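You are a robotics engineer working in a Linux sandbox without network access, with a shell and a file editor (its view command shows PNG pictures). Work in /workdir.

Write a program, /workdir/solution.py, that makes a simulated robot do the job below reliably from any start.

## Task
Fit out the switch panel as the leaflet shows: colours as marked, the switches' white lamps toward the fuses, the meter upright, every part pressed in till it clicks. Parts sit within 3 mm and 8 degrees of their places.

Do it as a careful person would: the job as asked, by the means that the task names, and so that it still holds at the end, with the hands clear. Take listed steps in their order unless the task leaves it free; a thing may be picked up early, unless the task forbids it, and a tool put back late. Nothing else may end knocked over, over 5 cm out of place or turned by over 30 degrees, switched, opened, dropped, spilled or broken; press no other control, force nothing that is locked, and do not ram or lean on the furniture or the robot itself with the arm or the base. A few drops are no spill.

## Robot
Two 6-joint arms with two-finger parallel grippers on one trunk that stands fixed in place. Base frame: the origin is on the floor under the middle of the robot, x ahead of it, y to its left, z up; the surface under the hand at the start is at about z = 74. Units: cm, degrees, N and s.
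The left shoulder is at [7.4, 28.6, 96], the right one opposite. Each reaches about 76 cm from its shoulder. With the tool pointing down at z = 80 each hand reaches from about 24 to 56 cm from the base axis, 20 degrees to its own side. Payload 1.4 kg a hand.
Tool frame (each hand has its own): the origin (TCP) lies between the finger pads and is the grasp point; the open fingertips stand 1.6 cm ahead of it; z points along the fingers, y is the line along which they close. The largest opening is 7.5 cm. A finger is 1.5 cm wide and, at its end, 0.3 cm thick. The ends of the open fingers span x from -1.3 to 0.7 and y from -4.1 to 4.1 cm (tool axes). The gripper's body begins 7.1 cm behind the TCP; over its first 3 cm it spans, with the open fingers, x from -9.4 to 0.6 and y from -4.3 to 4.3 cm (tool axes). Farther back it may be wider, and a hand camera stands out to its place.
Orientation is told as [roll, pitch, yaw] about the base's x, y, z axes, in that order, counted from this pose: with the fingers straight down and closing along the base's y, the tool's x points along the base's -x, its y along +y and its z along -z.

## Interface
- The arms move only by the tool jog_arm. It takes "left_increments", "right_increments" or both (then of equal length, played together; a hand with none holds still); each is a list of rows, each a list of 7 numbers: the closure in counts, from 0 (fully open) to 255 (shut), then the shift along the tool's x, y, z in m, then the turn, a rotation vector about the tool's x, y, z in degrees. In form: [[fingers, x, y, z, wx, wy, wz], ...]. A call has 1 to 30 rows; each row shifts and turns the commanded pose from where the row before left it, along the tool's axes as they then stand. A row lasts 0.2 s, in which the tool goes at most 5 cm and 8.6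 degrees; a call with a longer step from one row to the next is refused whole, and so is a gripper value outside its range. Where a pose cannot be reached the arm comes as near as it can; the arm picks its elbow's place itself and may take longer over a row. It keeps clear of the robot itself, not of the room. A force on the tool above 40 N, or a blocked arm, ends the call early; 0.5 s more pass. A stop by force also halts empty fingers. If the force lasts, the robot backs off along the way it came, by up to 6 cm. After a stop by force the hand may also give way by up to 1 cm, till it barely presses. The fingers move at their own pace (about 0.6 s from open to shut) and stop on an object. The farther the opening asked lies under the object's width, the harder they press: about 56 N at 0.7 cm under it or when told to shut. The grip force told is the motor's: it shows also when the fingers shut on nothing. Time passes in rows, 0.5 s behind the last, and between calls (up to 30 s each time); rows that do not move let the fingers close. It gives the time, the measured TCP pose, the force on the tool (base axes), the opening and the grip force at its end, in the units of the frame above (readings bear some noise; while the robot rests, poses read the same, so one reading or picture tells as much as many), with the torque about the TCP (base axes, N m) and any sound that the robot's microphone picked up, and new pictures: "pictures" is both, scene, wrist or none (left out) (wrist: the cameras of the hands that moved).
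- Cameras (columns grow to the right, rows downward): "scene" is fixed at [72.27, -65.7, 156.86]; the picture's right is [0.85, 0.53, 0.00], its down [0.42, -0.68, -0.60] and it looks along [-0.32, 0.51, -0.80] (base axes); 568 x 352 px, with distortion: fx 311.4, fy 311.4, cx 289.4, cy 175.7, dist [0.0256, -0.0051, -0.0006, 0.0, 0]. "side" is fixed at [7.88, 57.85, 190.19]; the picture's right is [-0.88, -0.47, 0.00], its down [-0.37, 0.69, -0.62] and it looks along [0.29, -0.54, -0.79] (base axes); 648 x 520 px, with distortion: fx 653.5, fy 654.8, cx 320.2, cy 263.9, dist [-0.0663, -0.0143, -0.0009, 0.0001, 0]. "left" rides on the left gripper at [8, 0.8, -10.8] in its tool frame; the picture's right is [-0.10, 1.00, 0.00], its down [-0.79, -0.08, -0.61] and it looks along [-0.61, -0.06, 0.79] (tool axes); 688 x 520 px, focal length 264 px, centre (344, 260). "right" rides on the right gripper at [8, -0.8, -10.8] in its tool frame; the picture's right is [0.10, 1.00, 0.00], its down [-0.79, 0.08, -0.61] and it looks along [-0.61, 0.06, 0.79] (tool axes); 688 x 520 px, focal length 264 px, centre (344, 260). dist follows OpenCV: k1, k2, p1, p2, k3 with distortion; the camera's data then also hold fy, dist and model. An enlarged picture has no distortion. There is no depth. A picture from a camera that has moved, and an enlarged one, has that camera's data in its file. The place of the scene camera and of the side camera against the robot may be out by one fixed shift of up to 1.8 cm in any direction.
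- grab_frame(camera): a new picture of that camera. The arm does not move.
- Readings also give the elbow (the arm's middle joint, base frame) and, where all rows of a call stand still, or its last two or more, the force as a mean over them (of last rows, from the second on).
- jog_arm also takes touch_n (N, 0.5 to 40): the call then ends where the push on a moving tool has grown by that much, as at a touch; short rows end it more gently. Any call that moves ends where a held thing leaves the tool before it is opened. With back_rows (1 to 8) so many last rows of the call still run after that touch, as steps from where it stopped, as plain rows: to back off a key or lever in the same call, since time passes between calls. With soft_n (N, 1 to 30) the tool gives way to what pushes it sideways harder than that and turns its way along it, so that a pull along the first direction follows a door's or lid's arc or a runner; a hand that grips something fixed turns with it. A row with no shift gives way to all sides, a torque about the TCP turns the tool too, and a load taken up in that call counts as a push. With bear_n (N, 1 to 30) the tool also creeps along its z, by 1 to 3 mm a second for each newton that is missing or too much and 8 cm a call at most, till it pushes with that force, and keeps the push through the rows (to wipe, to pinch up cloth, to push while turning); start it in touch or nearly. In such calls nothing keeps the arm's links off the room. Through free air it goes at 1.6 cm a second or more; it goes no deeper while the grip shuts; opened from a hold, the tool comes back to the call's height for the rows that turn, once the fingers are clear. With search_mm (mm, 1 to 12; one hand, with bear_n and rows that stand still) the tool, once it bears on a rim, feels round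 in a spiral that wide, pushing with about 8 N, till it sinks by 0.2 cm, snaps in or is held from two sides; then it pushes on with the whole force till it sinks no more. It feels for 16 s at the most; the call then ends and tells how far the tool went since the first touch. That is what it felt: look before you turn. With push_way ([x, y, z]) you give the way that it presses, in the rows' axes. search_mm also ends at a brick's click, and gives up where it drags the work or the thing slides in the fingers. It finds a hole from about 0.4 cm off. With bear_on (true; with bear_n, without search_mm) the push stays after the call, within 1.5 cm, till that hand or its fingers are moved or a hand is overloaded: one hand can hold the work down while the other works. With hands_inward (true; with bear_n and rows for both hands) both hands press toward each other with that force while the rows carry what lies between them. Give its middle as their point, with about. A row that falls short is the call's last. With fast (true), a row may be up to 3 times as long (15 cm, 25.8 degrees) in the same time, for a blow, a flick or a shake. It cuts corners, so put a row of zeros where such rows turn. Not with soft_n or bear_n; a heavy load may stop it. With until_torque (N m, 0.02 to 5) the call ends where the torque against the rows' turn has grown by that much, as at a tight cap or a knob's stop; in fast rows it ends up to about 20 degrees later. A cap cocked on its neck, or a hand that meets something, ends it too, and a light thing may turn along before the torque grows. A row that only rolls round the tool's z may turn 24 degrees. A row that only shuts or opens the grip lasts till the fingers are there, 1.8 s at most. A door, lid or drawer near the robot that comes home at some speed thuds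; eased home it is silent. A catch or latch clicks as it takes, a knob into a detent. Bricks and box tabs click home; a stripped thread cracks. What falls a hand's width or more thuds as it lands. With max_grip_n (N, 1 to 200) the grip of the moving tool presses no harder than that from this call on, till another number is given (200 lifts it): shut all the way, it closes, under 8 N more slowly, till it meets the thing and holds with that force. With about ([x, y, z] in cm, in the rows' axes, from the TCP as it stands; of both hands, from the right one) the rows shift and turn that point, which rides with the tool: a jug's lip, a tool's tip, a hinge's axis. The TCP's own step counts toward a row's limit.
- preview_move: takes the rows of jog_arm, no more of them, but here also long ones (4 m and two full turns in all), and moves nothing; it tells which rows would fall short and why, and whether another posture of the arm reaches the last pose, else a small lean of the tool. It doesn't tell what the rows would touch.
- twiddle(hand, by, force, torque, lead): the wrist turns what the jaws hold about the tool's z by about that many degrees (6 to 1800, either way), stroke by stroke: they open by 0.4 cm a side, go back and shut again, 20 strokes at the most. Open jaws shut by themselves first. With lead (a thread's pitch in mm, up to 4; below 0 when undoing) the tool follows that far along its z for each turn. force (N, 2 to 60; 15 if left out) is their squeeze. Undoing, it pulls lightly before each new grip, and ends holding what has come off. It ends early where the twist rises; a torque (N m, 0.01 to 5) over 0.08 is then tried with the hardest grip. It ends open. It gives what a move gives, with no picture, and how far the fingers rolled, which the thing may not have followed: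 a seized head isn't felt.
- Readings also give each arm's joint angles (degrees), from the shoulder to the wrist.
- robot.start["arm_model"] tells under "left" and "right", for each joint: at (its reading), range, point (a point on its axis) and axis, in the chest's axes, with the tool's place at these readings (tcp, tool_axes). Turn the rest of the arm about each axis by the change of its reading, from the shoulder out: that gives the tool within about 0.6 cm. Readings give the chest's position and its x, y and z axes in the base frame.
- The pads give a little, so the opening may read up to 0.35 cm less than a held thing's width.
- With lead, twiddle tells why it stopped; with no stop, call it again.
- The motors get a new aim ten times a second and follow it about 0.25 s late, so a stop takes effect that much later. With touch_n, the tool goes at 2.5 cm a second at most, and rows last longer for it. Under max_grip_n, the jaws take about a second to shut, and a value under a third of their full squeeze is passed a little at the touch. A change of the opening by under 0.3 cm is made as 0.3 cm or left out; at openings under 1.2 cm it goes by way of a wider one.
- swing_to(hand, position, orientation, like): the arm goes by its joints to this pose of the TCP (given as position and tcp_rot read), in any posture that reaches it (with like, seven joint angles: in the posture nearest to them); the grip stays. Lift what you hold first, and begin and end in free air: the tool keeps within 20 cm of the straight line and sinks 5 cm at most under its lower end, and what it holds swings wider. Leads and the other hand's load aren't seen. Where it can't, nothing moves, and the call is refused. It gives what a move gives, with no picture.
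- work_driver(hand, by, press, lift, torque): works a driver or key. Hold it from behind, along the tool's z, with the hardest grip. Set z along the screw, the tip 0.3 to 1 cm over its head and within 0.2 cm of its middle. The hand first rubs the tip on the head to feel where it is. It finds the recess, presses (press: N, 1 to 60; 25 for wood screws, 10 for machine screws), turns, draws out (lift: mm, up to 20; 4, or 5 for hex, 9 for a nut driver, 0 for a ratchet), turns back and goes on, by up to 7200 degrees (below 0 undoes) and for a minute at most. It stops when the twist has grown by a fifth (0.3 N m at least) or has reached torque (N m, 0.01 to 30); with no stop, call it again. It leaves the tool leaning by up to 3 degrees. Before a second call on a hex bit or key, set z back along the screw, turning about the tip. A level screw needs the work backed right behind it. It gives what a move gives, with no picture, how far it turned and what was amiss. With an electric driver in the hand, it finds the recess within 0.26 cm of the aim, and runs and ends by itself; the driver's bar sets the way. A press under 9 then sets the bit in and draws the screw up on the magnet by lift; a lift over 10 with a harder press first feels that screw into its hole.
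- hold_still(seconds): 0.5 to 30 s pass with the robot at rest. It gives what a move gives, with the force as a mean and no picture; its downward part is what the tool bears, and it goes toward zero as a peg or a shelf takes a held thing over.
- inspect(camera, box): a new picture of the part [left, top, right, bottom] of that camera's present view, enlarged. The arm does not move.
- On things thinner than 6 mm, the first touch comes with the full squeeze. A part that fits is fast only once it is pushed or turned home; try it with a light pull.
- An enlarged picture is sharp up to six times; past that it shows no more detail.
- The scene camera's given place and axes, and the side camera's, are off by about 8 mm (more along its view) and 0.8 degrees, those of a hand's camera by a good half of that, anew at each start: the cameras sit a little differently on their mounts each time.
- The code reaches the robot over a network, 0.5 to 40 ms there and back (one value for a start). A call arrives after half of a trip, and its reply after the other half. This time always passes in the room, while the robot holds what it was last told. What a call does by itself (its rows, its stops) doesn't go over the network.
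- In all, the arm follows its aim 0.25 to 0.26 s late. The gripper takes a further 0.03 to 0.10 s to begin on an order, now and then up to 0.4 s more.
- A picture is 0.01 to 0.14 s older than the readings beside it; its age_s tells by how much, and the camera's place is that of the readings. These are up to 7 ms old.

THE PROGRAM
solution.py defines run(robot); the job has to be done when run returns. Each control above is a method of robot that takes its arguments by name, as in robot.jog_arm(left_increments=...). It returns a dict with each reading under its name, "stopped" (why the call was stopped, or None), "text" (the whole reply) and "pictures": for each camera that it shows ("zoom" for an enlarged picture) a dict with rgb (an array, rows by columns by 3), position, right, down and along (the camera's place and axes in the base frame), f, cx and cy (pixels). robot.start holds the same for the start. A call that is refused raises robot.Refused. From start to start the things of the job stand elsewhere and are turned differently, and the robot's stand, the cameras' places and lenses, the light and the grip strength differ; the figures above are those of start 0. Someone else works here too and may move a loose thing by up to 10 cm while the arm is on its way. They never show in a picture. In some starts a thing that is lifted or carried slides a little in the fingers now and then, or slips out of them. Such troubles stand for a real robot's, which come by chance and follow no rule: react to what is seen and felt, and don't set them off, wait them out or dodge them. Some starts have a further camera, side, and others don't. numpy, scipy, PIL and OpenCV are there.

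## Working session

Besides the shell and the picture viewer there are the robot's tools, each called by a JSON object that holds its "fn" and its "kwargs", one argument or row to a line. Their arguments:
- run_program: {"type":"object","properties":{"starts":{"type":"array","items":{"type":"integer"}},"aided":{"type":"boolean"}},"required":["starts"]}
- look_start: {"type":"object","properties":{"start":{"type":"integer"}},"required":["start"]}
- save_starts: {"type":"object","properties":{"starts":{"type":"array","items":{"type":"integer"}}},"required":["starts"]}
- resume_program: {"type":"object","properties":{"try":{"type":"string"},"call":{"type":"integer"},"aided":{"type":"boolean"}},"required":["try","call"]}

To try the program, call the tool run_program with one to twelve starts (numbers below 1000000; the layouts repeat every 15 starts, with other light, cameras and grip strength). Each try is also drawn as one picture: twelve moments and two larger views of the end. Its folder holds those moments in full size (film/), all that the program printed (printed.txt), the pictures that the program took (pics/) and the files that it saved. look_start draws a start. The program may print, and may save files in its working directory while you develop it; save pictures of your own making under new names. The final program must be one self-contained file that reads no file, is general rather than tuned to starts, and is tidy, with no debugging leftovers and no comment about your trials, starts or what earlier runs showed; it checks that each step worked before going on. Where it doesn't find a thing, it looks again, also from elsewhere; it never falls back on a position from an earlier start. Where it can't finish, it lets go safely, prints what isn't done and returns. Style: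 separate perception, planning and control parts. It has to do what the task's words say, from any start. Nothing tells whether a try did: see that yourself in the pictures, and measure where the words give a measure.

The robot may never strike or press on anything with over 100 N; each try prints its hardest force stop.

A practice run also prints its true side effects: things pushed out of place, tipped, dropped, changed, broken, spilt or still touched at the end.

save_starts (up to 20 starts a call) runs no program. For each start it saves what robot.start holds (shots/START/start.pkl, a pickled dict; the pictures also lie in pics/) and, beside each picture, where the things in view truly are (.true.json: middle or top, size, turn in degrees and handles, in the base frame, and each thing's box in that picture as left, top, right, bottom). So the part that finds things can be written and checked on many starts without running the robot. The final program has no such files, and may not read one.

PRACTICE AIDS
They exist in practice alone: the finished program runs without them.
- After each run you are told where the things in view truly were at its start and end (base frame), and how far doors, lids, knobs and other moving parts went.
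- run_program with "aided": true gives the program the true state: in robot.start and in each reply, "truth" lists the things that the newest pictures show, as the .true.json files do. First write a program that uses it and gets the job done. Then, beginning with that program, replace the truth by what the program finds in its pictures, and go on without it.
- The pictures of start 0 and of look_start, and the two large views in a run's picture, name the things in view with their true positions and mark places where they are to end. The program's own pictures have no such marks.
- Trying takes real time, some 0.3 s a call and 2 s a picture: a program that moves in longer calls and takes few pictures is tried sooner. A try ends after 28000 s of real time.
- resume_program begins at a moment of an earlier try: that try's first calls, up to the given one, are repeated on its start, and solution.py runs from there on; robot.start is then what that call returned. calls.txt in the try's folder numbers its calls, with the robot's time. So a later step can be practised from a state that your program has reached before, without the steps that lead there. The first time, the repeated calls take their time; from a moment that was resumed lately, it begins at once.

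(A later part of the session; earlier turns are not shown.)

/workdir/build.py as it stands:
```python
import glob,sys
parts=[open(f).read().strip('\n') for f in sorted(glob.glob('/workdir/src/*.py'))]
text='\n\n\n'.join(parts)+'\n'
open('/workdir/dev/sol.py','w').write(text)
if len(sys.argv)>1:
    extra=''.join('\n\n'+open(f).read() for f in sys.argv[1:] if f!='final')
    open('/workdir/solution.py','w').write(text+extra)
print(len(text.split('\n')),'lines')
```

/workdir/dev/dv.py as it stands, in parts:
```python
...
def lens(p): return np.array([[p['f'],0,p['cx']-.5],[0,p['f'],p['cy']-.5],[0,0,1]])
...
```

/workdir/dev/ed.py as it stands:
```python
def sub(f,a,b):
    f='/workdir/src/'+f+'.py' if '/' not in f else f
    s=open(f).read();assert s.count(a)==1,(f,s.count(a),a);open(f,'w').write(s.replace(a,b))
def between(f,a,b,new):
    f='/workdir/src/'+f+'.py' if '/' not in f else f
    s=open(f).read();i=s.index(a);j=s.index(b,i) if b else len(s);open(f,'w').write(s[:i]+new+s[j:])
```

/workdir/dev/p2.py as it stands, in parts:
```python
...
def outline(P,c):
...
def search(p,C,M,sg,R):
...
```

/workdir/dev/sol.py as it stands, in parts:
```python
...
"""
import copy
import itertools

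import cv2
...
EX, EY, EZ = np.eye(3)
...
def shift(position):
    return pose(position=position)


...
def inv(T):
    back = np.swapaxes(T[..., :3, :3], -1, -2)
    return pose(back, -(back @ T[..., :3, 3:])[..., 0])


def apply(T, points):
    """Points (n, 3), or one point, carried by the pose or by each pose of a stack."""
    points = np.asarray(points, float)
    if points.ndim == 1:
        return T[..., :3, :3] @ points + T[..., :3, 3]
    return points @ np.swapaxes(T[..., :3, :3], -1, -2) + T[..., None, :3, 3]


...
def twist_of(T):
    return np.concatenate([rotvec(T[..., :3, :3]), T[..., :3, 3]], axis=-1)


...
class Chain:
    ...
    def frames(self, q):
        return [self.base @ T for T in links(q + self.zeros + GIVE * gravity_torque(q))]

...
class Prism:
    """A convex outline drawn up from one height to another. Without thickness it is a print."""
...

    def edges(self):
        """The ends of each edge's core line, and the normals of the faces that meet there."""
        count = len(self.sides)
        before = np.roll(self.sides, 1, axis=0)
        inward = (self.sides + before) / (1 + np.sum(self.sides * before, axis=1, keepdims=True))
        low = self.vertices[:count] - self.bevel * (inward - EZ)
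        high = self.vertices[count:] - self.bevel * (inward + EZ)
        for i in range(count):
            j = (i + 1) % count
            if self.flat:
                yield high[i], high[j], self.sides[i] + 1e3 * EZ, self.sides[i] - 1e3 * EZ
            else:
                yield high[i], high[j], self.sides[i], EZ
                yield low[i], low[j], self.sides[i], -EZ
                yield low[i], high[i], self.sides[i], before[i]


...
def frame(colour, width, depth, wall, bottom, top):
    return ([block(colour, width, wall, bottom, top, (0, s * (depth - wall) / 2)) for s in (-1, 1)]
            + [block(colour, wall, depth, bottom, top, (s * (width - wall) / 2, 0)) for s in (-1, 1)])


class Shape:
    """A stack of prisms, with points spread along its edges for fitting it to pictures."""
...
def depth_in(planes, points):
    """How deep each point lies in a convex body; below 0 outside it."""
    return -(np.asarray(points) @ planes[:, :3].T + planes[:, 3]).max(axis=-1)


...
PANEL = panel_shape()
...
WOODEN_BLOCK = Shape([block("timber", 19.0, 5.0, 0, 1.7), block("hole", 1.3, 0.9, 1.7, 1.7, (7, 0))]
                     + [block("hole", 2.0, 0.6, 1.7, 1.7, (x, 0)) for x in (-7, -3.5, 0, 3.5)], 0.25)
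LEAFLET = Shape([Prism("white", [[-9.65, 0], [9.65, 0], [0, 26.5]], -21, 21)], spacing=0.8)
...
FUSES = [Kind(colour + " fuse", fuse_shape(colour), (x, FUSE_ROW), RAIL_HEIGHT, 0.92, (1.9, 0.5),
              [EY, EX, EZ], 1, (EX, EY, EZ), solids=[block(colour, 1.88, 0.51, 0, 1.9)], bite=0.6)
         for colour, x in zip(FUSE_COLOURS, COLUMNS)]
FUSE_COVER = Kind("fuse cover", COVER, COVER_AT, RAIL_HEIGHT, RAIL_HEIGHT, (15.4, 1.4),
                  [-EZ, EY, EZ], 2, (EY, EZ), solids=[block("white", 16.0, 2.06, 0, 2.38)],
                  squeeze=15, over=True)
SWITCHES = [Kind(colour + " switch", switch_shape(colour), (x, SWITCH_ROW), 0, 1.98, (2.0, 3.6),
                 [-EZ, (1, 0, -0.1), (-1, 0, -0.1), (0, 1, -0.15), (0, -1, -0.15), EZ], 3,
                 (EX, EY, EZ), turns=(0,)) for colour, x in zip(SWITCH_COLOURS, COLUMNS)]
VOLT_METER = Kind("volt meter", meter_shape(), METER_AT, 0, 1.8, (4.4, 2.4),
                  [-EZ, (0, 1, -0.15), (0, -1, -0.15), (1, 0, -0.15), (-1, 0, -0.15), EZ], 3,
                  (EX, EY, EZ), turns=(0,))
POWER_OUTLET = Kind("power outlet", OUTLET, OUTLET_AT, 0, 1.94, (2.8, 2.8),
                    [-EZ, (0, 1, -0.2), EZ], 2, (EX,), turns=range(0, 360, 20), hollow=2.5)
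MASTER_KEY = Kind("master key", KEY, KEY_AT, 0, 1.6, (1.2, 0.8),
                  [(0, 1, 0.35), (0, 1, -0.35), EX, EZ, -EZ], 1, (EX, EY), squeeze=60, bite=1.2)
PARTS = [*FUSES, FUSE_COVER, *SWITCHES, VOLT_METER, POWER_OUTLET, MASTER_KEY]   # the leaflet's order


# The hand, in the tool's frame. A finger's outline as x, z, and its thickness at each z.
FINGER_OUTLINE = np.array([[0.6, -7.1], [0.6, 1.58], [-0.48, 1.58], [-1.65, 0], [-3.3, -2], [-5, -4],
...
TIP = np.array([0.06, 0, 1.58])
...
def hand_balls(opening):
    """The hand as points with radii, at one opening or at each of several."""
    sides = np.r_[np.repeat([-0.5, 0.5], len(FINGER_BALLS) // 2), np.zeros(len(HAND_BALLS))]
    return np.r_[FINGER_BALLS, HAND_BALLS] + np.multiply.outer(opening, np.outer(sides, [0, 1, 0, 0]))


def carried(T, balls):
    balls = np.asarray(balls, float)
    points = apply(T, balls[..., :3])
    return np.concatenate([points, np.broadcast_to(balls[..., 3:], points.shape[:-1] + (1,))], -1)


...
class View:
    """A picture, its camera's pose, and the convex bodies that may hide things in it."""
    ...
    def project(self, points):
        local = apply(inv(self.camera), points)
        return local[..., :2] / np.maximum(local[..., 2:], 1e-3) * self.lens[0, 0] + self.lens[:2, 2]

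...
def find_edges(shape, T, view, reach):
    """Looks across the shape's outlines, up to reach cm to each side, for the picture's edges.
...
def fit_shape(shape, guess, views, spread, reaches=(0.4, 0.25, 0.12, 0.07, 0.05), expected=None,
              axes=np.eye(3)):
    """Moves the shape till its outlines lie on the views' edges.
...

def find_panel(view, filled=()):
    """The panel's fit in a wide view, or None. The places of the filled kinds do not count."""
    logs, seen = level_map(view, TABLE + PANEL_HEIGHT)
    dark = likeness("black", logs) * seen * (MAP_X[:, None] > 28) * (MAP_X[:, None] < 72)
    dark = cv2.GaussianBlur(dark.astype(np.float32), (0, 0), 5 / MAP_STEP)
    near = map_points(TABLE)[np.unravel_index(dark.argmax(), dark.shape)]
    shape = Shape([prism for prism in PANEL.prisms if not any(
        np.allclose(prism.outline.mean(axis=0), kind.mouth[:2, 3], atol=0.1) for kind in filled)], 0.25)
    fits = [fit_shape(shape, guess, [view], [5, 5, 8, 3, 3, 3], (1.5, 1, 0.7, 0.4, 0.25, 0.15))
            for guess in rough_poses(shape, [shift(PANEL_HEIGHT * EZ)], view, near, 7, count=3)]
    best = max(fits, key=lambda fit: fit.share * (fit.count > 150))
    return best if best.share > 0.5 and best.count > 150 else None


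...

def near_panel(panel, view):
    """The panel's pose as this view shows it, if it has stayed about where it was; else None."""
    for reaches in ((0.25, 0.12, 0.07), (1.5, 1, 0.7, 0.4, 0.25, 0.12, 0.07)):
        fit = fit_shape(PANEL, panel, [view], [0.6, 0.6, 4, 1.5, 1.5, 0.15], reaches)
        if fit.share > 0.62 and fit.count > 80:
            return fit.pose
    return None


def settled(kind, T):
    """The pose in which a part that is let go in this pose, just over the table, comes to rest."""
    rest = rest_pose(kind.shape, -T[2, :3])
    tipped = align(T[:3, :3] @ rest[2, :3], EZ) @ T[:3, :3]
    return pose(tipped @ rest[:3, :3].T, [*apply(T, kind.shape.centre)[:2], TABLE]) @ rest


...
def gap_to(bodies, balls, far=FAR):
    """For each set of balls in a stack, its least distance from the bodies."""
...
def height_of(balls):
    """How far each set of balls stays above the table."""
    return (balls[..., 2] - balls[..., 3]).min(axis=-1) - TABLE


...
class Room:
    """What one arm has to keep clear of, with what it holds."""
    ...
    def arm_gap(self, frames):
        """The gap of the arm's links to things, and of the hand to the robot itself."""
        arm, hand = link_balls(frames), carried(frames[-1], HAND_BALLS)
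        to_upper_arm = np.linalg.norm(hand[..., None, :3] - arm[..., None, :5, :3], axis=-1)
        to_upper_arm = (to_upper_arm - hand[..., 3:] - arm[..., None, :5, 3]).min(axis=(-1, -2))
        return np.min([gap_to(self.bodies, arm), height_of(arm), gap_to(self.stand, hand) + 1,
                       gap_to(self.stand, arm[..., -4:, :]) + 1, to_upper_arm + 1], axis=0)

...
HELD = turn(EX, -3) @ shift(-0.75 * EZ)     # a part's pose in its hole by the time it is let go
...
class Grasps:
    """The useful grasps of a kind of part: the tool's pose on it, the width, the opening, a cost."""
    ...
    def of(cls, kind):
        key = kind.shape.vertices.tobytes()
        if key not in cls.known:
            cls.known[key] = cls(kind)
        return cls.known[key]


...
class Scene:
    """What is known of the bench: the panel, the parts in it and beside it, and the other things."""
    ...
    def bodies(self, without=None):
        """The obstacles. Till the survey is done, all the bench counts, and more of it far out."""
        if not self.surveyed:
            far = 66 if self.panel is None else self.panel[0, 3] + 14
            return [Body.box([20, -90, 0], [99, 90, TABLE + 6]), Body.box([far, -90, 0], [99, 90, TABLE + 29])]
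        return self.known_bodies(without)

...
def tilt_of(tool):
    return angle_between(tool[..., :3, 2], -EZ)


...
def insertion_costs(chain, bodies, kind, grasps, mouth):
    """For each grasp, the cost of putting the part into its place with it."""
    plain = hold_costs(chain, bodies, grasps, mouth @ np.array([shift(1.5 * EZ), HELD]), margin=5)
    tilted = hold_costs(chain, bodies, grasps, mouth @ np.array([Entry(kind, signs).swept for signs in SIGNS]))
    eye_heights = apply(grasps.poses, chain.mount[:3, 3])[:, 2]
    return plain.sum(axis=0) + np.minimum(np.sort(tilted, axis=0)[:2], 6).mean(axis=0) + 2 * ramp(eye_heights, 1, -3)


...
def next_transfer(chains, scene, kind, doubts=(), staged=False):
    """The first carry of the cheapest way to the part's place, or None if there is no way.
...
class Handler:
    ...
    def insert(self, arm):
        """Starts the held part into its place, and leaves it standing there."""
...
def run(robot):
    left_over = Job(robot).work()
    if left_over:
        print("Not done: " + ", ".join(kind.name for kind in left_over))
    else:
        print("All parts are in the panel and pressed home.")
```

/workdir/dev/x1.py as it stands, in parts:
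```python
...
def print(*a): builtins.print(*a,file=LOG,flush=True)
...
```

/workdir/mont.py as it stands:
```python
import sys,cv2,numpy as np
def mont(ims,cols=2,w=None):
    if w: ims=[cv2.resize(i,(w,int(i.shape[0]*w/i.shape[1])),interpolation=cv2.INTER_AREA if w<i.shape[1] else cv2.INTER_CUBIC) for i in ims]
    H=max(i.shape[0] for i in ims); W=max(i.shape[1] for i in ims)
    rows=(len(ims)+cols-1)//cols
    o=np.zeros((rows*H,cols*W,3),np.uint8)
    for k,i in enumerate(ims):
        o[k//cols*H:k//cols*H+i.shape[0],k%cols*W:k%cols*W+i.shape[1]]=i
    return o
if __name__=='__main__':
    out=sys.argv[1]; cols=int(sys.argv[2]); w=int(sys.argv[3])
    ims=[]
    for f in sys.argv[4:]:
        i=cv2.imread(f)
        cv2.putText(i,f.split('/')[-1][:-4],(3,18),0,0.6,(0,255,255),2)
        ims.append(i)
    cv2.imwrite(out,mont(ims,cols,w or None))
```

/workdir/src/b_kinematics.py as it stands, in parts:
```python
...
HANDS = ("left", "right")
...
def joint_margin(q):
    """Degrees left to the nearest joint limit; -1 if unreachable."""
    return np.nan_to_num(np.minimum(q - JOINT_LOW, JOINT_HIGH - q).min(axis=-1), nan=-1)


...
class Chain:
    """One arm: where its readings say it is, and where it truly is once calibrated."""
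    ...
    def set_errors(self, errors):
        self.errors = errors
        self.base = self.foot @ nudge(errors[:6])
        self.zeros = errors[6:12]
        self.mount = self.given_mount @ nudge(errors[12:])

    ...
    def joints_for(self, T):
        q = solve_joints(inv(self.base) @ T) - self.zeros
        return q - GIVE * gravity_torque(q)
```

```bash
cd /workdir/dev && cat > st.py <<'EOF'
from dv import *
np.set_printoptions(precision=2,suppress=True,linewidth=190)
KINDS={k.name:k for k in PARTS}
def load(run,call):
    S=pickle.load(open(f'/workdir/runs/{run}/states.pkl','rb'));st=S[max(c for c in S if c<=call)]
    s0=pickle.load(open(f'/workdir/shots/{int(run.split("start")[1])%15}/start.pkl','rb'));ch=[Chain(s0,h) for h in HANDS]
    for c in ch:
        d=st['arms'][c.hand];c.given_mount,c.foot=d['given'],d['foot'];c.set_errors(d['errors'])
    sc=Scene();nm=lambda d:{KINDS[k]:v for k,v in d.items()}
    sc.panel,sc.loose,sc.fitted,sc.lost,sc.surveyed=st['panel'],nm(st['loose']),nm(st['fitted']),nm(st['lost']),True
    sc.others={s:T for s,T in zip((LEAFLET,WOODEN_BLOCK),st['others']) if T is not None}
    return ch,sc
EOF
cat > u3.py <<'EOF'
from st import *
ch,sc=load('027_start19',736);k=FUSE_COVER
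print(sc.panel[:3,3],sc.loose[k],[T[:3,3] for T in sc.others.values()],{a.name:T[:2,3] for a,T in sc.loose.items()})
t=next_transfer(ch,sc,k);print(t and (t.purpose,t.cost))
g=Grasps.of(k);b=sc.bodies(without=k);m=sc.panel@k.mouth
print(len(g.poses))
for c in ch:
    ic=insertion_costs(c,b,k,g,m);o=np.argsort(ic)[:5];print(c.hand,c.base[:3,3],ic[o],[(apply(g.poses[i],TIP),tilt_of(g.poses[i]).round()) for i in o])
    q=c.joints_for(m@HELD@g.poses);print(np.sort(joint_margin(q))[::-1][:10])
EOF
python3 u3.py; sed -n 1,128p ../src/b_kinematics.py
```

```text
[54.96  4.86 77.8 ] [[  0.27  -0.96  -0.    29.09]
 [  0.96   0.27   0.   -41.32]
 [  0.    -0.     1.    74.  ]
 [  0.     0.     0.     1.  ]] [array([88.25,  7.75, 74.  ]), array([ 63.75, -21.25,  74.  ])] {'power outlet': array([42.12, -2.86]), 'green switch': array([56.84, 24.34]), 'blue switch': array([69.6 , 35.38]), 'yellow switch': array([32.67, 16.7 ]), 'red switch': array([43.37, 30.11]), 'volt meter': array([66.5, -1.8]), 'master key': array([ 38.55, -28.85]), 'fuse cover': array([ 29.09, -41.32])}
None
454
left [ 5.07 30.39 95.97] [inf inf inf inf inf] [(array([-7.15,  0.  ,  1.62]), np.float64(54.0)), (array([-7.15,  0.  ,  1.83]), np.float64(54.0)), (array([-2.38,  0.  ,  1.83]), np.float64(54.0)), (array([1.19, 0.  , 1.62]), np.float64(54.0)), (array([0.  , 0.  , 1.83]), np.float64(54.0))]
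[28.63 27.87 27.16 27.   26.47 25.6  25.01 23.27 22.9  22.86]
right [  6.93 -30.39  95.92] [inf inf inf inf inf] [(array([-7.15,  0.  ,  1.62]), np.float64(54.0)), (array([-7.15,  0.  ,  1.83]), np.float64(54.0)), (array([-2.38,  0.  ,  1.83]), np.float64(54.0)), (array([1.19, 0.  , 1.62]), np.float64(54.0)), (array([0.  , 0.  , 1.83]), np.float64(54.0))]
[32.76 32.28 31.82 31.24 30.98 30.67 30.23 30.22 30.01 29.81]
# =============================================================================================
# Kinematics
# =============================================================================================

HANDS = ("left", "right")
SIDE = {"left": 1.0, "right": -1.0}
TOOL_DOWN = np.diag([-1.0, 1.0, -1.0])

# Six joints a side, both sides counted alike: azimuth, shoulder, elbow, wrist pitch, yaw, roll.
JOINT_AXES = np.array([EZ, EY, EY, EY, -EZ, EX])
JOINT_ORIGINS = np.array([[0, 0, 0], [2, 0, 0], [0, 0, 26.4], [24.5, 0, 6], [7.4, 0, 0], [0, 0, 0]])
JOINT_ZERO = np.array([0, 0, 90, 0, 0, 0.0])
JOINT_LOW = np.array([-148, -88, 25, -88, -88, -118.0])      # the elbow is kept bent
JOINT_HIGH = np.array([148, 118, 175, 88, 88, 118.0])
STRAIGHT_ELBOW = np.degrees(np.arctan2(6, 24.5))
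FLANGE = pose(rot([0, 90, 0]), [16.63, 0, -4.4])
LINK_MASSES = ((1, [0, 0, 13], 1.47), (2, [12, 0, 5.4], 0.98), (3, [6, 0, 2.5], 0.47),
               (4, [3.5, 0, 0], 0.4), (5, [7.6, 0, -0.9], 0.75))
GIVE = np.array([0, 0.05, 0.05, 0.35, 0.4, 0.4])          # degrees a N m, behind the encoders


def links(q):
    """Frames of the six links and of the tool, from the arm's foot."""
    q = np.asarray(q, float) - JOINT_ZERO
    frames, T = [], np.eye(4)
    for j in range(6):
        T = T @ pose(rot(q[..., j, None] * JOINT_AXES[j]), JOINT_ORIGINS[j])
        frames.append(T)
    return frames + [T @ FLANGE]


def solve_joints(T):
    """Joint angles, elbow up, for tool poses from the arm's foot; NaN where out of reach."""
    wrist = T @ inv(FLANGE)
    centre = wrist[..., :3, 3]
    azimuth = heading(centre)
    R = rot(-azimuth[..., None] * EZ) @ wrist[..., :3, :3]
    yaw = np.arcsin(np.clip(-R[..., 1, 0], -1, 1))
    pitch = np.arctan2(-R[..., 2, 0], R[..., 0, 0])
    roll = np.arctan2(-R[..., 1, 2], R[..., 1, 1])
    out = np.hypot(centre[..., 0], centre[..., 1]) - 2 - 7.4 * np.cos(pitch)
    up = centre[..., 2] + 7.4 * np.sin(pitch)
    upper, fore = 26.4, np.hypot(24.5, 6)
    cosine = (out ** 2 + up ** 2 - upper ** 2 - fore ** 2) / (2 * upper * fore)
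    bend = np.arccos(np.where(np.abs(cosine) <= 1, cosine, np.nan))
    shoulder = np.degrees(np.arctan2(out, up)
                          - np.arctan2(fore * np.sin(bend), upper + fore * np.cos(bend)))
    elbow = np.degrees(bend) + STRAIGHT_ELBOW
    return np.stack([azimuth, shoulder, elbow, np.degrees(pitch) - shoulder - elbow + 90,
                     np.degrees(yaw), np.degrees(roll)], axis=-1)


def jacobian(frames, point):
    """Turn and shift (rad, cm) of a point that rides on the tool, for a radian of each joint."""
    axes = np.stack([frames[j][..., :3, :3] @ JOINT_AXES[j] for j in range(6)], axis=-2)
    arms = np.stack([point - frames[j][..., :3, 3] for j in range(6)], axis=-2)
    return np.swapaxes(np.concatenate([axes, np.cross(axes, arms)], axis=-1), -1, -2)


def gravity_torque(q):
    frames = links(q)
    torque = np.zeros(np.shape(q))
    for link, centre, mass in LINK_MASSES:
        lift = jacobian(frames, apply(frames[link], centre))[..., 5, :link + 1]
        torque[..., :link + 1] -= 0.0981 * mass * lift
    return torque


def joint_margin(q):
    """Degrees left to the nearest joint limit; -1 if unreachable."""
    return np.nan_to_num(np.minimum(q - JOINT_LOW, JOINT_HIGH - q).min(axis=-1), nan=-1)


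def reading_pose(reply, hand):
    rotation = Rotation.from_euler("xyz", reply[hand + "_tcp_rot"], degrees=True).as_matrix()
    return pose(rotation @ TOOL_DOWN, reply[hand + "_position"])


def camera_pose(picture):
    axes = np.array([picture["right"], picture["down"], picture["along"]], float).T
    return pose(Rotation.from_matrix(axes).as_matrix(), picture["position"])


class Chain:
    """One arm: where its readings say it is, and where it truly is once calibrated."""

    # Spread of the unknowns: the foot's pose, the joints' zeros, the camera's pose on the hand.
    SPREAD = np.array([0.4, 1.2, 0.5] + [1.0] * 3 + [0.5, 1, 1, 3, 2, 3] + [0.4] * 3 + [0.5] * 3)

    def __init__(self, start, hand):
        self.hand = hand
        points = np.array(start["arm_model"][hand]["point"])
        chest = np.round(start["chest position"], 1)
        self.foot = shift(chest + [points[0, 0], points[0, 1], points[1, 2]])
        self.given_mount = inv(reading_pose(start, hand)) @ camera_pose(start["pictures"][hand])
        self.fingertips = []        # pairs of a point on the tool and its ray in the camera
        self.set_errors(np.zeros(18))

    def set_errors(self, errors):
        self.errors = errors
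        self.base = self.foot @ nudge(errors[:6])
        self.zeros = errors[6:12]
        self.mount = self.given_mount @ nudge(errors[12:])

    def read_joints(self, reply):
        """The joint readings, refined by the tool's position, which is told more finely."""
        q = np.array(reply[self.hand + "_joint angles"], float)[[0, 1, 3, 4, 5, 6]]
        q[4] -= 90
        if self.hand == "left":
            q *= [-1, 1, 1, 1, -1, -1]
        frames = links(q)
        J = np.radians(jacobian(frames, frames[-1][:3, 3])[3:])
        miss = np.array(reply[self.hand + "_position"]) - apply(self.foot, frames[-1][:3, 3])
        return q + J.T @ np.linalg.solve(J @ J.T + 0.1 * np.eye(3), miss)

    def nominal(self, q):
        """The tool's pose as the robot itself reckons it."""
        return self.foot @ links(q)[-1]

    def frames(self, q):
        return [self.base @ T for T in links(q + self.zeros + GIVE * gravity_torque(q))]

    def tool(self, q):
        return self.frames(q)[-1]

    def joints_for(self, T):
        q = solve_joints(inv(self.base) @ T) - self.zeros
        return q - GIVE * gravity_torque(q)
```

```bash
cd /workdir/dev && cat > u3.py <<'EOF'
from st import *
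ch,sc=load('027_start19',736);k=FUSE_COVER
g=Grasps.of(k);b=sc.bodies(without=k);m=sc.panel@k.mouth
print({a.name:twist_of(T) for a,T in sc.fitted.items()})
c=ch[1]
for T in (shift(1.5*EZ),HELD):
    tools=m@T@g.poses;q=c.joints_for(tools);jm=joint_margin(q)
    for i in np.argsort(-jm)[:400:40]:
        h=carried(tools[i],hand_balls(g.openings[i]));print(jm[i].round(),apply(g.poses[i],TIP),tilt_of(tools[i]).round(),g.widths[i],height_of(h).round(2),[gap_to([x],h).round(1) for x in b],Room(c,b,7.5).arm_gap(c.frames(q[i])).round(1))
EOF
python3 u3.py; grep "RESULT" ../runs/027_start19/log.txt
```

```text
{'orange fuse': array([  0.  ,   0.  ,   0.  , -10.5 ,   4.  ,   0.03]), 'red fuse': array([ 0.  ,  0.  ,  0.  , -6.5 ,  4.  ,  0.03]), 'blue fuse': array([ 0.  ,  0.  ,  0.  , -2.5 ,  4.  ,  0.03]), 'yellow fuse': array([0.  , 0.  , 0.  , 1.5 , 4.  , 0.03])}
29.0 [3.57 0.59 1.19] 90.0 2.3799999999996047 1.84 [np.float64(6.0), np.float64(-2.0), np.float64(0.3), np.float64(6.0), np.float64(1.6), np.float64(6.0), np.float64(6.0), np.float64(1.1), np.float64(6.0), np.float64(6.0), np.float64(6.0), np.float64(3.5), np.float64(1.5), np.float64(-0.3), np.float64(0.9)] 2.5
20.0 [0.   0.39 1.19] 90.0 2.3799999999996047 1.84 [np.float64(6.0), np.float64(-1.9), np.float64(0.4), np.float64(6.0), np.float64(2.7), np.float64(6.0), np.float64(6.0), np.float64(6.0), np.float64(6.0), np.float64(6.0), np.float64(6.0), np.float64(3.6), np.float64(0.4), np.float64(0.2), np.float64(2.8)] 1.2
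12.0 [ 2.38 -0.2   1.19] 90.0 2.3799999999996047 1.84 [np.float64(6.0), np.float64(-2.0), np.float64(0.5), np.float64(6.0), np.float64(0.3), np.float64(6.0), np.float64(6.0), np.float64(5.5), np.float64(6.0), np.float64(6.0), np.float64(6.0), np.float64(6.0), np.float64(2.9), np.float64(-0.1), np.float64(1.1)] 0.5
-1.0 [3.57 0.2  1.19] 90.0 2.3799999999996047 1.84 [np.float64(6.0), np.float64(-1.9), np.float64(0.4), np.float64(6.0), np.float64(4.9), np.float64(3.1), np.float64(6.0), np.float64(1.2), np.float64(6.0), np.float64(6.0), np.float64(6.0), np.float64(3.2), np.float64(2.3), np.float64(-0.2), np.float64(1.0)] 2.5
-1.0 [-3.57  0.    0.76] 24.0 2.060000000001505 6.79 [np.float64(6.0), np.float64(3.0), np.float64(2.0), np.float64(6.0), np.float64(6.0), np.float64(6.0), np.float64(6.0), np.float64(6.0), np.float64(6.0), np.float64(6.0), np.float64(6.0), np.float64(1.4), np.float64(1.4), np.float64(2.1), np.float64(3.4)] nan
-1.0 [0.   0.   0.76] 42.0 2.060000000001505 6.65 [np.float64(6.0), np.float64(2.9), np.float64(1.9), np.float64(6.0), np.float64(6.0), np.float64(6.0), np.float64(6.0), np.float64(6.0), np.float64(6.0), np.float64(6.0), np.float64(6.0), np.float64(4.7), np.float64(1.4), np.float64(1.4), np.float64(3.1)] nan
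-1.0 [8.34 0.   1.62] 12.0 2.060000000001505 7.75 [np.float64(6.0), np.float64(4.0), np.float64(3.0), np.float64(6.0), np.float64(6.0), np.float64(6.0), np.float64(6.0), np.float64(6.0), np.float64(6.0), np.float64(5.0), np.float64(6.0), np.float64(6.0), np.float64(6.0), np.float64(4.3), np.float64(2.0)] nan
-1.0 [-3.57  0.    1.62] 6.0 2.060000000001505 7.81 [np.float64(6.0), np.float64(4.0), np.float64(3.1), np.float64(6.0), np.float64(6.0), np.float64(6.0), np.float64(6.0), np.float64(6.0), np.float64(6.0), np.float64(6.0), np.float64(6.0), np.float64(2.1), np.float64(2.1), np.float64(3.1), np.float64(5.0)] nan
-1.0 [-3.57  0.    0.76] 18.0 2.060000000001505 6.85 [np.float64(6.0), np.float64(3.0), np.float64(2.1), np.float64(6.0), np.float64(6.0), np.float64(6.0), np.float64(6.0), np.float64(6.0), np.float64(6.0), np.float64(6.0), np.float64(6.0), np.float64(1.4), np.float64(1.4), np.float64(3.3), np.float64(6.0)] nan
-1.0 [-7.15  0.    2.25] 18.0 2.060000000001505 8.34 [np.float64(6.0), np.float64(4.5), np.float64(3.6), np.float64(6.0), np.float64(6.0), np.float64(6.0), np.float64(6.0), np.float64(6.0), np.float64(6.0), np.float64(6.0), np.float64(6.0), np.float64(2.6), np.float64(3.7), np.float64(6.0), np.float64(6.0)] nan
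33.0 [3.57 0.59 1.19] 87.0 2.3799999999996047 0.1 [np.float64(6.0), np.float64(-3.3), np.float64(0.3), np.float64(6.0), np.float64(0.1), np.float64(6.0), np.float64(6.0), np.float64(2.0), np.float64(6.0), np.float64(6.0), np.float64(6.0), np.float64(3.8), np.float64(1.8), np.float64(0.4), np.float64(0.9)] 2.3
22.0 [2.38 0.   1.19] 87.0 2.3799999999996047 0.17 [np.float64(6.0), np.float64(-2.5), np.float64(0.3), np.float64(6.0), np.float64(1.4), np.float64(6.0), np.float64(6.0), np.float64(6.0), np.float64(6.0), np.float64(6.0), np.float64(6.0), np.float64(6.0), np.float64(2.5), np.float64(0.4), np.float64(1.3)] 0.5
13.0 [ 0.   -0.39  1.19] 88.0 2.3799999999996047 0.08 [np.float64(6.0), np.float64(-3.7), np.float64(0.3), np.float64(3.3), np.float64(-1.1), np.float64(6.0), np.float64(6.0), np.float64(6.0), np.float64(6.0), np.float64(4.4), np.float64(6.0), np.float64(4.7), np.float64(0.7), np.float64(0.4), np.float64(1.9)] -0.9
-1.0 [-8.34  0.    2.04] 30.0 2.060000000001505 5.67 [np.float64(6.0), np.float64(1.9), np.float64(1.0), np.float64(6.0), np.float64(6.0), np.float64(4.9), np.float64(6.0), np.float64(6.0), np.float64(6.0), np.float64(5.5), np.float64(6.0), np.float64(1.2), np.float64(1.4), np.float64(1.3), np.float64(1.3)] nan
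-1.0 [2.38 0.   1.83] 48.0 2.060000000001505 5.32 [np.float64(6.0), np.float64(1.5), np.float64(0.9), np.float64(4.6), np.float64(6.0), np.float64(6.0), np.float64(6.0), np.float64(6.0), np.float64(6.0), np.float64(4.8), np.float64(6.0), np.float64(6.0), np.float64(3.1), np.float64(1.3), np.float64(1.2)] nan
-1.0 [3.57 0.   1.62] 12.0 2.060000000001505 5.4 [np.float64(6.0), np.float64(1.6), np.float64(0.9), np.float64(6.0), np.float64(6.0), np.float64(6.0), np.float64(6.0), np.float64(6.0), np.float64(6.0), np.float64(5.9), np.float64(6.0), np.float64(6.0), np.float64(3.4), np.float64(1.3), np.float64(1.3)] nan
-1.0 [8.34 0.   1.4 ] 30.0 2.060000000001505 5.03 [np.float64(6.0), np.float64(1.2), np.float64(0.9), np.float64(6.0), np.float64(6.0), np.float64(6.0), np.float64(6.0), np.float64(6.0), np.float64(6.0), np.float64(4.1), np.float64(6.0), np.float64(4.7), np.float64(4.7), np.float64(2.7), np.float64(1.3)] nan
-1.0 [-1.19  0.    0.76] 18.0 2.060000000001505 4.5 [np.float64(6.0), np.float64(0.7), np.float64(0.9), np.float64(6.0), np.float64(6.0), np.float64(6.0), np.float64(6.0), np.float64(6.0), np.float64(6.0), np.float64(5.2), np.float64(6.0), np.float64(3.4), np.float64(1.3), np.float64(1.2), np.float64(1.6)] nan
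-1.0 [3.57 0.   1.62] 18.0 2.060000000001505 5.35 [np.float64(6.0), np.float64(1.5), np.float64(0.9), np.float64(6.0), np.float64(6.0), np.float64(6.0), np.float64(6.0), np.float64(6.0), np.float64(6.0), np.float64(6.0), np.float64(6.0), np.float64(2.9), np.float64(1.5), np.float64(1.2), np.float64(1.3)] nan
-1.0 [1.19 0.39 1.19] 87.0 2.3799999999996047 -0.12 [np.float64(6.0), np.float64(-3.7), np.float64(0.2), np.float64(6.0), np.float64(4.7), np.float64(2.7), np.float64(6.0), np.float64(3.0), np.float64(2.3), np.float64(6.0), np.float64(6.0), np.float64(1.3), np.float64(0.3), np.float64(0.4), np.float64(3.4)] nan
   -> RESULT orange fuse done=True proud=0.00 panel[54.64  4.99] -89.4
   -> RESULT red fuse done=True proud=0.00 panel[54.87  4.83] -90.1
   -> RESULT blue fuse done=True proud=0.00 panel[55.01  5.01] -90.1
   -> RESULT yellow fuse done=True proud=0.00 panel[54.96  4.86] -90.2
   -> RESULT fuse cover done=False proud=9.00 panel[54.96  4.86] -90.2
   -> RESULT yellow switch done=True proud=0.00 panel[54.74  5.1 ] -90.2
   -> RESULT blue switch done=True proud=0.00 panel[54.73  5.  ] -90.2
   -> RESULT green switch done=True proud=0.00 panel[54.77  5.02] -90.1
```

```bash
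cd /workdir && python3 - <<'EOF'
import glob,re,numpy as np
np.set_printoptions(precision=2,suppress=True,linewidth=190)
D={}
for f in sorted(glob.glob('runs/027_start*/log.txt')):
    prev=''
    for l in open(f):
        m=re.search(r'held_ (.*) su(\S+) sh(\S+) in(\S+) \[(.*)\](.*)',l)
        if m:
            k=m[1].split()[-1];ph='insert' if ' insert' in prev else 'put' if 'put_down' in prev else 'pick' if 'track' in prev or 'reach miss' in prev else 'other'
            D.setdefault((k,ph),[]).append([float(m[3]),'UNSURE' in m[6]]+[float(x) for x in m[5].split()])
        prev=l
for k in sorted(D):
    a=np.array(D[k]);ok=a[a[:,1]==0]
    print(k,len(a),'unsure',int(a[:,1].sum()),'sh',np.percentile(a[:,0],[10,50]),'med',np.median(np.abs(ok[:,2:]),axis=0),'p90',np.percentile(np.abs(ok[:,2:]),90,axis=0))
P={}
for f in sorted(glob.glob('runs/027_start*/log.txt')):
    for l in open(f):
        m=re.search(r'plugg (.*) su(\S+) sh(\S+) in(\S+) \[(.*)\](.*)',l)
        if m: P.setdefault(m[1].split()[-1],[]).append([float(m[2]),float(m[3]),'UNSURE' in m[6]]+[float(x) for x in m[5].split()])
for k,a in P.items():
    a=np.array(a);ok=a[a[:,2]==0];print(k,len(a),'unsure',int(a[:,2].sum()),'su',np.percentile(a[:,0],[0,10]),'sh',np.percentile(a[:,1],[0,10]),'p90',np.percentile(np.abs(ok[:,3:8]),90,axis=0),'max',np.abs(ok[:,3:8]).max(axis=0),'proud',np.percentile(ok[:,8],[0,10,50,100]))
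EOF
grep -h "enter" runs/027_start*/log.txt | sed 's/.*depth\([-0-9.]*\) .*/\1/' | sort -n | head -20 | tr '\n' ' '; grep -h enter runs/027_start*/log.txt | wc -l
```

```text
('cover', 'insert') 12 unsure 0 sh [0.89 0.93] med [0.09 0.04 0.04 0.01 0.   0.01] p90 [0.3  0.14 0.06 0.04 0.01 0.03]
('cover', 'pick') 40 unsure 4 sh [0.7  0.82] med [0.41 0.28 0.2  0.02 0.03 0.06] p90 [8.34 0.59 1.87 0.04 0.17 0.11]
('cover', 'put') 27 unsure 3 sh [0.67 0.88] med [0.15 0.05 0.03 0.01 0.01 0.01] p90 [0.34 0.18 0.09 0.04 0.02 0.03]
('fuse', 'insert') 49 unsure 3 sh [0.78 0.89] med [1.38 0.12 0.18 0.   0.04 0.01] p90 [3.29 0.32 0.46 0.01 0.1  0.01]
('fuse', 'other') 1 unsure 0 sh [0.91 0.91] med [0.47 0.09 0.06 0.   0.11 0.01] p90 [0.47 0.09 0.06 0.   0.11 0.01]
('fuse', 'pick') 93 unsure 0 sh [0.92 0.99] med [1.12 0.27 0.25 0.02 0.06 0.03] p90 [3.03 0.79 0.67 0.09 0.16 0.07]
('fuse', 'put') 44 unsure 0 sh [0.9  0.96] med [0.34 0.12 0.13 0.   0.02 0.01] p90 [2.41 0.44 0.45 0.03 0.07 0.04]
('key', 'insert') 22 unsure 0 sh [0.79 0.95] med [1.22 0.14 0.37 0.   0.04 0.02] p90 [5.91 0.33 1.06 0.02 0.21 0.06]
('key', 'other') 49 unsure 0 sh [0.83 0.95] med [0.57 0.12 0.19 0.   0.02 0.01] p90 [3.7  0.26 0.65 0.01 0.18 0.03]
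('key', 'pick') 36 unsure 3 sh [0.93 1.  ] med [0.92 0.22 0.31 0.02 0.04 0.02] p90 [3.16 0.55 1.17 0.04 0.16 0.08]
('key', 'put') 26 unsure 3 sh [0.45 0.98] med [0.55 0.12 0.19 0.01 0.05 0.02] p90 [3.46 0.4  0.46 0.02 0.14 0.05]
('meter', 'insert') 12 unsure 0 sh [0.88 0.91] med [0.14 0.18 0.05 0.02 0.01 0.03] p90 [0.51 0.53 0.21 0.07 0.03 0.09]
('meter', 'other') 3 unsure 0 sh [0.89 0.9 ] med [0.16 0.08 0.02 0.   0.01 0.  ] p90 [0.19 0.3  0.03 0.02 0.01 0.02]
('meter', 'pick') 16 unsure 1 sh [0.92 1.  ] med [0.14 0.17 0.17 0.01 0.01 0.02] p90 [0.58 0.43 0.38 0.03 0.03 0.04]
('meter', 'put') 4 unsure 1 sh [0.4  0.93] med [0.09 0.02 0.04 0.   0.   0.  ] p90 [0.09 0.04 0.18 0.02 0.01 0.  ]
('outlet', 'insert') 11 unsure 0 sh [0.85 0.88] med [0.08 0.12 0.02 0.01 0.02 0.02] p90 [0.23 0.32 0.04 0.02 0.04 0.02]
('outlet', 'pick') 11 unsure 0 sh [1. 1.] med [0.2  0.2  0.01 0.01 0.01 0.01] p90 [0.35 0.44 0.03 0.03 0.04 0.15]
('switch', 'insert') 47 unsure 0 sh [0.95 0.98] med [0.26 0.24 0.16 0.02 0.02 0.02] p90 [0.51 0.73 0.4  0.07 0.05 0.1 ]
('switch', 'other') 4 unsure 0 sh [0.75 0.94] med [0.24 0.93 0.53 0.06 0.04 0.29] p90 [0.35 2.27 0.71 0.15 0.07 0.38]
('switch', 'pick') 119 unsure 0 sh [0.82 0.95] med [0.35 0.49 0.24 0.03 0.02 0.02] p90 [0.88 2.08 0.76 0.14 0.07 0.31]
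('switch', 'put') 71 unsure 2 sh [0.77 0.94] med [0.17 0.4  0.15 0.03 0.02 0.02] p90 [0.51 3.05 1.25 0.11 0.04 0.17]
fuse 67 unsure 3 su [-0.13  0.26] sh [0.15 0.9 ] p90 [2.47 3.87 0.62 0.09 0.08] max [ 5.32 13.98  2.48  0.26  0.13] proud [-0.02  0.12  0.21  0.93]
cover 19 unsure 5 su [-0.11 -0.04] sh [0.83 0.86] p90 [0.43 2.27 1.27 0.46 0.04] max [0.44 2.66 1.54 0.49 0.08] proud [0.15 0.16 0.22 0.57]
switch 48 unsure 1 su [0.51 0.55] sh [0.66 0.71] p90 [3.09 2.25 0.42 0.04 0.2 ] max [4.9  2.97 0.58 0.09 0.24] proud [0.78 1.09 1.19 1.54]
meter 11 unsure 0 su [0.52 0.55] sh [0.87 0.89] p90 [0.6  0.69 0.12 0.15 0.15] max [0.62 0.98 0.28 0.17 0.15] proud [0.74 0.76 0.82 0.89]
outlet 41 unsure 0 su [0.72 0.75] sh [0.85 0.86] p90 [0.79 1.26 0.28 0.03 0.06] max [1.   1.45 0.39 0.04 0.07] proud [0.8  1.02 1.11 1.18]
key 8 unsure 0 su [0.42 0.52] sh [0.88 0.89] p90 [1.86 2.18 0.7  0.2  0.18] max [2.09 5.11 0.78 0.2  0.19] proud [0.81 0.87 1.1  1.21]
0.07 0.16 0.17 0.31 0.35 0.40 0.41 0.44 0.47 0.47 0.48 0.48 0.48 0.49 0.49 0.49 0.49 0.50 0.51 0.52 142
```

```bash
cd /workdir && python3 - <<'EOF'
import sys;sys.path.insert(0,'dev')
from ed import *
sub('a_geometry','import copy\nimport itertools','import copy\nimport functools\nimport itertools')
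sub('c_models','''    def edges(self):''','''    def moved(self, offset):
        x, y, z = offset
        return Prism(self.colour, self.outline + [x, y], self.bottom + z, self.top + z, self.bevel)

    def edges(self):''')
sub('d_catalogue','''# The hand, in the tool's frame.''','''@functools.lru_cache(maxsize=None)
def panel_with(kinds):
    """The panel's shape with these parts pressed home in it, less what they hide."""
    hidden = [kind.seat[:2, 3] for kind in kinds]
    shown = [kind for kind in kinds if kind not in FUSES or FUSE_COVER not in kinds]
    bare = [prism for prism in PANEL.prisms
            if not any(np.allclose(prism.outline.mean(axis=0), at, atol=0.1) for at in hidden)]
    parts = [prism.moved(kind.seat[:3, 3]) for kind in shown for prism in kind.shape.prisms]
    return Shape(bare + parts, spacing=0.25)


# The hand, in the tool's frame.''')
sub('d_catalogue','''PARTS = [*FUSES, FUSE_COVER, *SWITCHES, VOLT_METER, POWER_OUTLET, MASTER_KEY]   # the leaflet's order
''','''PARTS = [*FUSES, FUSE_COVER, *SWITCHES, VOLT_METER, POWER_OUTLET, MASTER_KEY]   # the leaflet's order
''')
# find_panel / near_panel with the dressed shape
sub('f2_finding','''def find_panel(view, filled=()):
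    """The panel's fit in a wide view, or None. The places of the filled kinds do not count."""''','''def find_panel(shape, view):
    """The fit of the panel, as far as it is fitted out, in a wide view; or None."""''')
between('f2_finding','    shape = Shape([prism for prism in PANEL.prisms if not any(','    fits = [fit_shape(shape, guess','')
between('f3_recognising','def near_panel(','def settled(','''def near_panel(shape, panel, view):
    """The panel's pose as this view shows it, if it has stayed about where it was; else None."""
    for reaches in ((0.25, 0.12, 0.07), (1.5, 1, 0.7, 0.4, 0.25, 0.12, 0.07)):
        fit = fit_shape(shape, panel, [view], [0.6, 0.6, 4, 1.5, 1.5, 0.15], reaches)
        if fit.share > 0.66 and fit.count > 50:
            return fit.pose
    return None


''')
EOF
python3 build.py >/dev/null
cat > dev/u2.py <<'EOF'
from st import *
import glob,re,time
for d in sorted(glob.glob('/workdir/runs/027_start*')):
    log=open(d+'/log.txt').read().split('\n');step='';seen={};c=0
    for l in log:
        if 'STEP' in l: step=l.split('STEP')[1];c=int(re.search(r' c(\d+) ',l)[1])
        m=re.match(r'\s+f(\d+) panel UNSURE',l)
        if m:
            seen[step]=seen.get(step,0)+1
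            if seen[step]>2: continue
            name,_,v,(P,)=pickle.load(open(f'{d}/f{int(m[1]):03d}.pkl','rb'));ch,sc=load(d.split('/')[-1],c)
            seated=tuple(k for k,T in sc.fitted.items() if np.allclose(T,k.seat))
            bl=[b for b in v[4] if not any(depth_in(b,apply(P@k.seat,k.shape.centre))>0 and len(b)==len(k.hull) for k in seated)]
            v=View(*v[:4],bl);o=[];t0=time.time()
            for reaches in ((0.25, 0.12, 0.07), (1.5, 1, 0.7, 0.4, 0.25, 0.12, 0.07)):
                f=fit_shape(panel_with(seated),P,[v],[0.6,0.6,4,1.5,1.5,0.15],reaches);t=twist_of(inv(P)@f.pose)
                o.append(f'sh{f.share:.2f} n{f.count:3d} {t[2:6]}')
            print(d[-2:],m[1],step[:24].ljust(24),f'f{v.lens[0,0]:.0f}',*o,f'{time.time()-t0:.1f}')
            if (d[-2:],m[1]) in (('17','188'),('17','234'),('23','244'),('17','185')):
                pts,n,px,s,ff=find_edges(panel_with(seated),f.pose,v,.07);im=np.ascontiguousarray(v.rgb[:,:,::-1])
                for a,b,g in zip(v.project(apply(f.pose,pts)),px,ff): cv2.circle(im,tuple(np.round(a*8).astype(int)),10,(0,255,0) if g and np.linalg.norm(a-b)<2 else (255,0,255),-1,cv2.LINE_AA,3)
                cv2.imwrite(f'/workdir/v/p{d[-2:]}_{m[1]}.png',im)
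EOF
cd dev; python3 u2.py; cd ..; python3 mont.py v/m.png 2 688 v/p17_188.png v/p17_234.png v/p23_244.png v/p17_185.png
```

```text
16 229  push_home volt meter    f611 sh0.92 n 90 [-0.07  0.01  0.03 -0.01] sh0.93 n 90 [-0.07  0.01  0.03 -0.01] 0.2
16 239  push_home power outlet  f746 sh0.95 n128 [ 0.15 -0.05 -0.   -0.05] sh0.95 n126 [ 0.18 -0.06 -0.   -0.05] 0.2
16 254  advance master key      f355 sh0.67 n438 [-0.06  0.04 -0.04 -0.07] sh0.67 n438 [-0.06  0.04 -0.05 -0.07] 0.3
16 255  advance master key      f264 sh0.66 n500 [-0.12  0.04 -0.07 -0.07] sh0.67 n499 [-0.12  0.04 -0.07 -0.08] 0.2
16 260  push_home master key    f497 sh0.60 n308 [-0.04  0.05  0.02 -0.11] sh0.58 n308 [-0.01  0.05  0.02 -0.11] 0.2
17 175  push_home volt meter    f576 sh0.99 n123 [-0.22 -0.01 -0.02 -0.04] sh0.99 n123 [-0.23 -0.01 -0.02 -0.04] 0.2
17 185  push_home power outlet  f715 sh0.95 n134 [ 0.05 -0.04  0.02 -0.04] sh0.95 n134 [ 0.05 -0.04  0.02 -0.04] 0.2
17 188  push_home power outlet  f478 sh0.94 n232 [-0.17  0.07  0.05 -0.01] sh0.94 n232 [-0.17  0.07  0.05 -0.01] 0.2
17 234  advance master key      f334 sh0.58 n442 [ 0.14 -0.03  0.01 -0.04] sh0.57 n428 [ 0.1  -0.03  0.02 -0.04] 0.2
17 235  advance master key      f264 sh0.57 n480 [ 0.15 -0.03  0.02 -0.05] sh0.57 n480 [ 0.15 -0.03  0.02 -0.05] 0.2
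17 244  push_home master key    f462 sh0.68 n243 [ 1.02 -0.15  0.24 -0.08] sh0.69 n245 [ 1.27 -0.16  0.26 -0.08] 0.2
18 271  push_home power outlet  f726 sh0.94 n139 [-0.1   0.03  0.01 -0.03] sh0.94 n139 [-0.1   0.03  0.01 -0.03] 0.2
18 274  push_home power outlet  f488 sh0.94 n231 [-0.21 -0.03  0.03  0.01] sh0.94 n231 [-0.21 -0.03  0.03  0.01] 0.2
18 313  advance master key      f339 sh0.63 n335 [ 0.3  -0.16 -0.02 -0.08] sh0.63 n334 [ 0.3  -0.16 -0.03 -0.07] 0.2
18 314  advance master key      f264 sh0.57 n423 [ 0.32 -0.17  0.01 -0.1 ] sh0.56 n422 [ 0.29 -0.17  0.02 -0.1 ] 0.2
20 216  push_home power outlet  f741 sh0.92 n138 [ 0.23 -0.04 -0.04 -0.07] sh0.92 n138 [ 0.24 -0.04 -0.04 -0.07] 0.2
20 230  advance master key      f372 sh0.64 n569 [-0.06  0.07  0.01 -0.1 ] sh0.62 n559 [-0.06  0.07  0.01 -0.1 ] 0.3
20 232  push_home master key    f516 sh0.52 n391 [ 0.31 -0.01 -0.01 -0.09] sh0.51 n392 [ 0.46 -0.01 -0.01 -0.09] 0.2
20 233  push_home master key    f264 sh0.55 n555 [ 0.23 -0.01 -0.   -0.1 ] sh0.53 n569 [ 0.21 -0.01 -0.   -0.1 ] 0.2
21 37  push_home red fuse      f825 sh1.00 n 38 [-0.05 -0.17  0.15  0.03] sh0.97 n 38 [-0.74 -0.38  0.42  0.05] 0.1
21 38  push_home red fuse      f264 sh0.81 n 53 [-1.82 -0.32 -0.1  -0.04] sh0.81 n 53 [-1.82 -0.32 -0.1  -0.04] 0.1
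21 198  push_home power outlet  f773 sh0.94 n156 [ 0.04  0.01  0.01 -0.06] sh0.94 n156 [ 0.04  0.01  0.01 -0.06] 0.2
21 207  advance master key      f399 sh0.64 n552 [-0.18 -0.    0.03 -0.06] sh0.61 n551 [-0.21 -0.    0.02 -0.06] 0.2
21 217  advance master key      f382 sh0.62 n568 [-0.59  0.1   0.11 -0.06] sh0.61 n567 [-0.64  0.1   0.11 -0.06] 0.2
22 188  push_home power outlet  f707 sh0.94 n140 [ 0.08 -0.07 -0.02  0.01] sh0.94 n140 [ 0.08 -0.07 -0.02  0.01] 0.2
22 191  push_home power outlet  f462 sh0.98 n228 [-0.01  0.04  0.03 -0.  ] sh0.98 n228 [-0.01  0.04  0.03  0.  ] 0.2
22 235  advance master key      f330 sh0.62 n440 [ 0.02  0.02 -0.02 -0.08] sh0.59 n441 [ 0.05  0.01 -0.03 -0.09] 0.2
22 236  advance master key      f264 sh0.58 n479 [ 0.08  0.01 -0.02 -0.08] sh0.56 n481 [ 0.08  0.01 -0.02 -0.09] 0.2
22 245  push_home master key    f470 sh0.73 n221 [ 0.91 -0.14  0.09 -0.11] sh0.72 n243 [ 0.95 -0.24  0.33 -0.13] 0.2
23 195  push_home power outlet  f757 sh0.92 n138 [-0.06  0.03  0.06 -0.  ] sh0.92 n138 [-0.06  0.03  0.06 -0.  ] 0.2
23 198  push_home power outlet  f531 sh0.90 n225 [-0.05 -0.05 -0.02 -0.05] sh0.90 n225 [-0.05 -0.05 -0.02 -0.05] 0.2
23 242  advance master key      f355 sh0.56 n427 [-0.3   0.01  0.04 -0.07] sh0.54 n426 [-0.21  0.01  0.03 -0.07] 0.2
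23 244  push_home master key    f506 sh0.52 n246 [-1.13  0.07 -0.02 -0.11] sh0.49 n240 [-0.38 -0.05  0.44 -0.11] 0.2
23 245  push_home master key    f264 sh0.39 n420 [-0.99 -0.04  0.09 -0.16] sh0.39 n426 [-0.94 -0.03  0.1  -0.19] 0.2
24 211  push_home power outlet  f757 sh0.94 n158 [ 0.07  0.08 -0.01 -0.04] sh0.94 n158 [ 0.07  0.08 -0.01 -0.04] 0.2
24 214  push_home power outlet  f517 sh0.92 n231 [-0.15 -0.02  0.02 -0.03] sh0.92 n231 [-0.15 -0.02  0.02 -0.03] 0.2
24 259  advance master key      f366 sh0.62 n414 [ 0.01  0.12  0.04 -0.06] sh0.56 n413 [-0.08  0.11  0.04 -0.08] 0.2
24 261  push_home master key    f513 sh0.73 n244 [ 0.41 -0.08  0.27 -0.06] sh0.73 n230 [ 0.01 -0.19  0.6  -0.09] 0.2
25 226  push_home power outlet  f698 sh0.93 n153 [ 0.01 -0.07 -0.02 -0.  ] sh0.93 n153 [ 0.01 -0.07 -0.02 -0.  ] 0.2
25 229  push_home power outlet  f465 sh0.93 n229 [-0.23  0.06  0.07 -0.02] sh0.93 n229 [-0.23  0.06  0.07 -0.02] 0.2
25 268  advance master key      f318 sh0.65 n440 [-0.21  0.02 -0.04 -0.11] sh0.64 n440 [-0.2   0.01 -0.05 -0.12] 0.2
25 269  advance master key      f264 sh0.62 n461 [-0.22  0.01 -0.05 -0.12] sh0.59 n461 [-0.22  0.01 -0.05 -0.12] 0.2
25 322  push_home master key    f566 sh0.53 n218 [-0.83 -0.04  0.12 -0.05] sh0.56 n227 [ 0.05 -0.16  0.58 -0.05] 0.2
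26 189  push_home power outlet  f789 sh0.94 n144 [ 0.16 -0.09 -0.03 -0.04] sh0.94 n144 [ 0.16 -0.09 -0.03 -0.04] 0.2
26 203  advance master key      f361 sh0.65 n500 [ 0.23 -0.05 -0.11 -0.07] sh0.63 n501 [ 0.22 -0.05 -0.11 -0.07] 0.2
26 204  advance master key      f264 sh0.57 n582 [ 0.31 -0.06 -0.11 -0.08] sh0.57 n582 [ 0.3  -0.06 -0.11 -0.08] 0.2
26 209  push_home master key    f506 sh0.53 n259 [-0.64  0.06  0.08 -0.06] sh0.53 n274 [-3.52  0.18  0.39 -0.05] 0.2
27 223  push_home power outlet  f709 sh0.99 n131 [-0.09  0.13  0.04 -0.12] sh0.99 n131 [-0.09  0.13  0.04 -0.12] 0.2
27 238  advance master key      f324 sh0.62 n582 [ 0.06 -0.1  -0.04 -0.18] sh0.61 n582 [-0.02 -0.1  -0.04 -0.19] 0.2
27 239  advance master key      f264 sh0.60 n603 [ 0.04 -0.1  -0.04 -0.19] sh0.58 n603 [ 0.04 -0.1  -0.05 -0.19] 0.2
```

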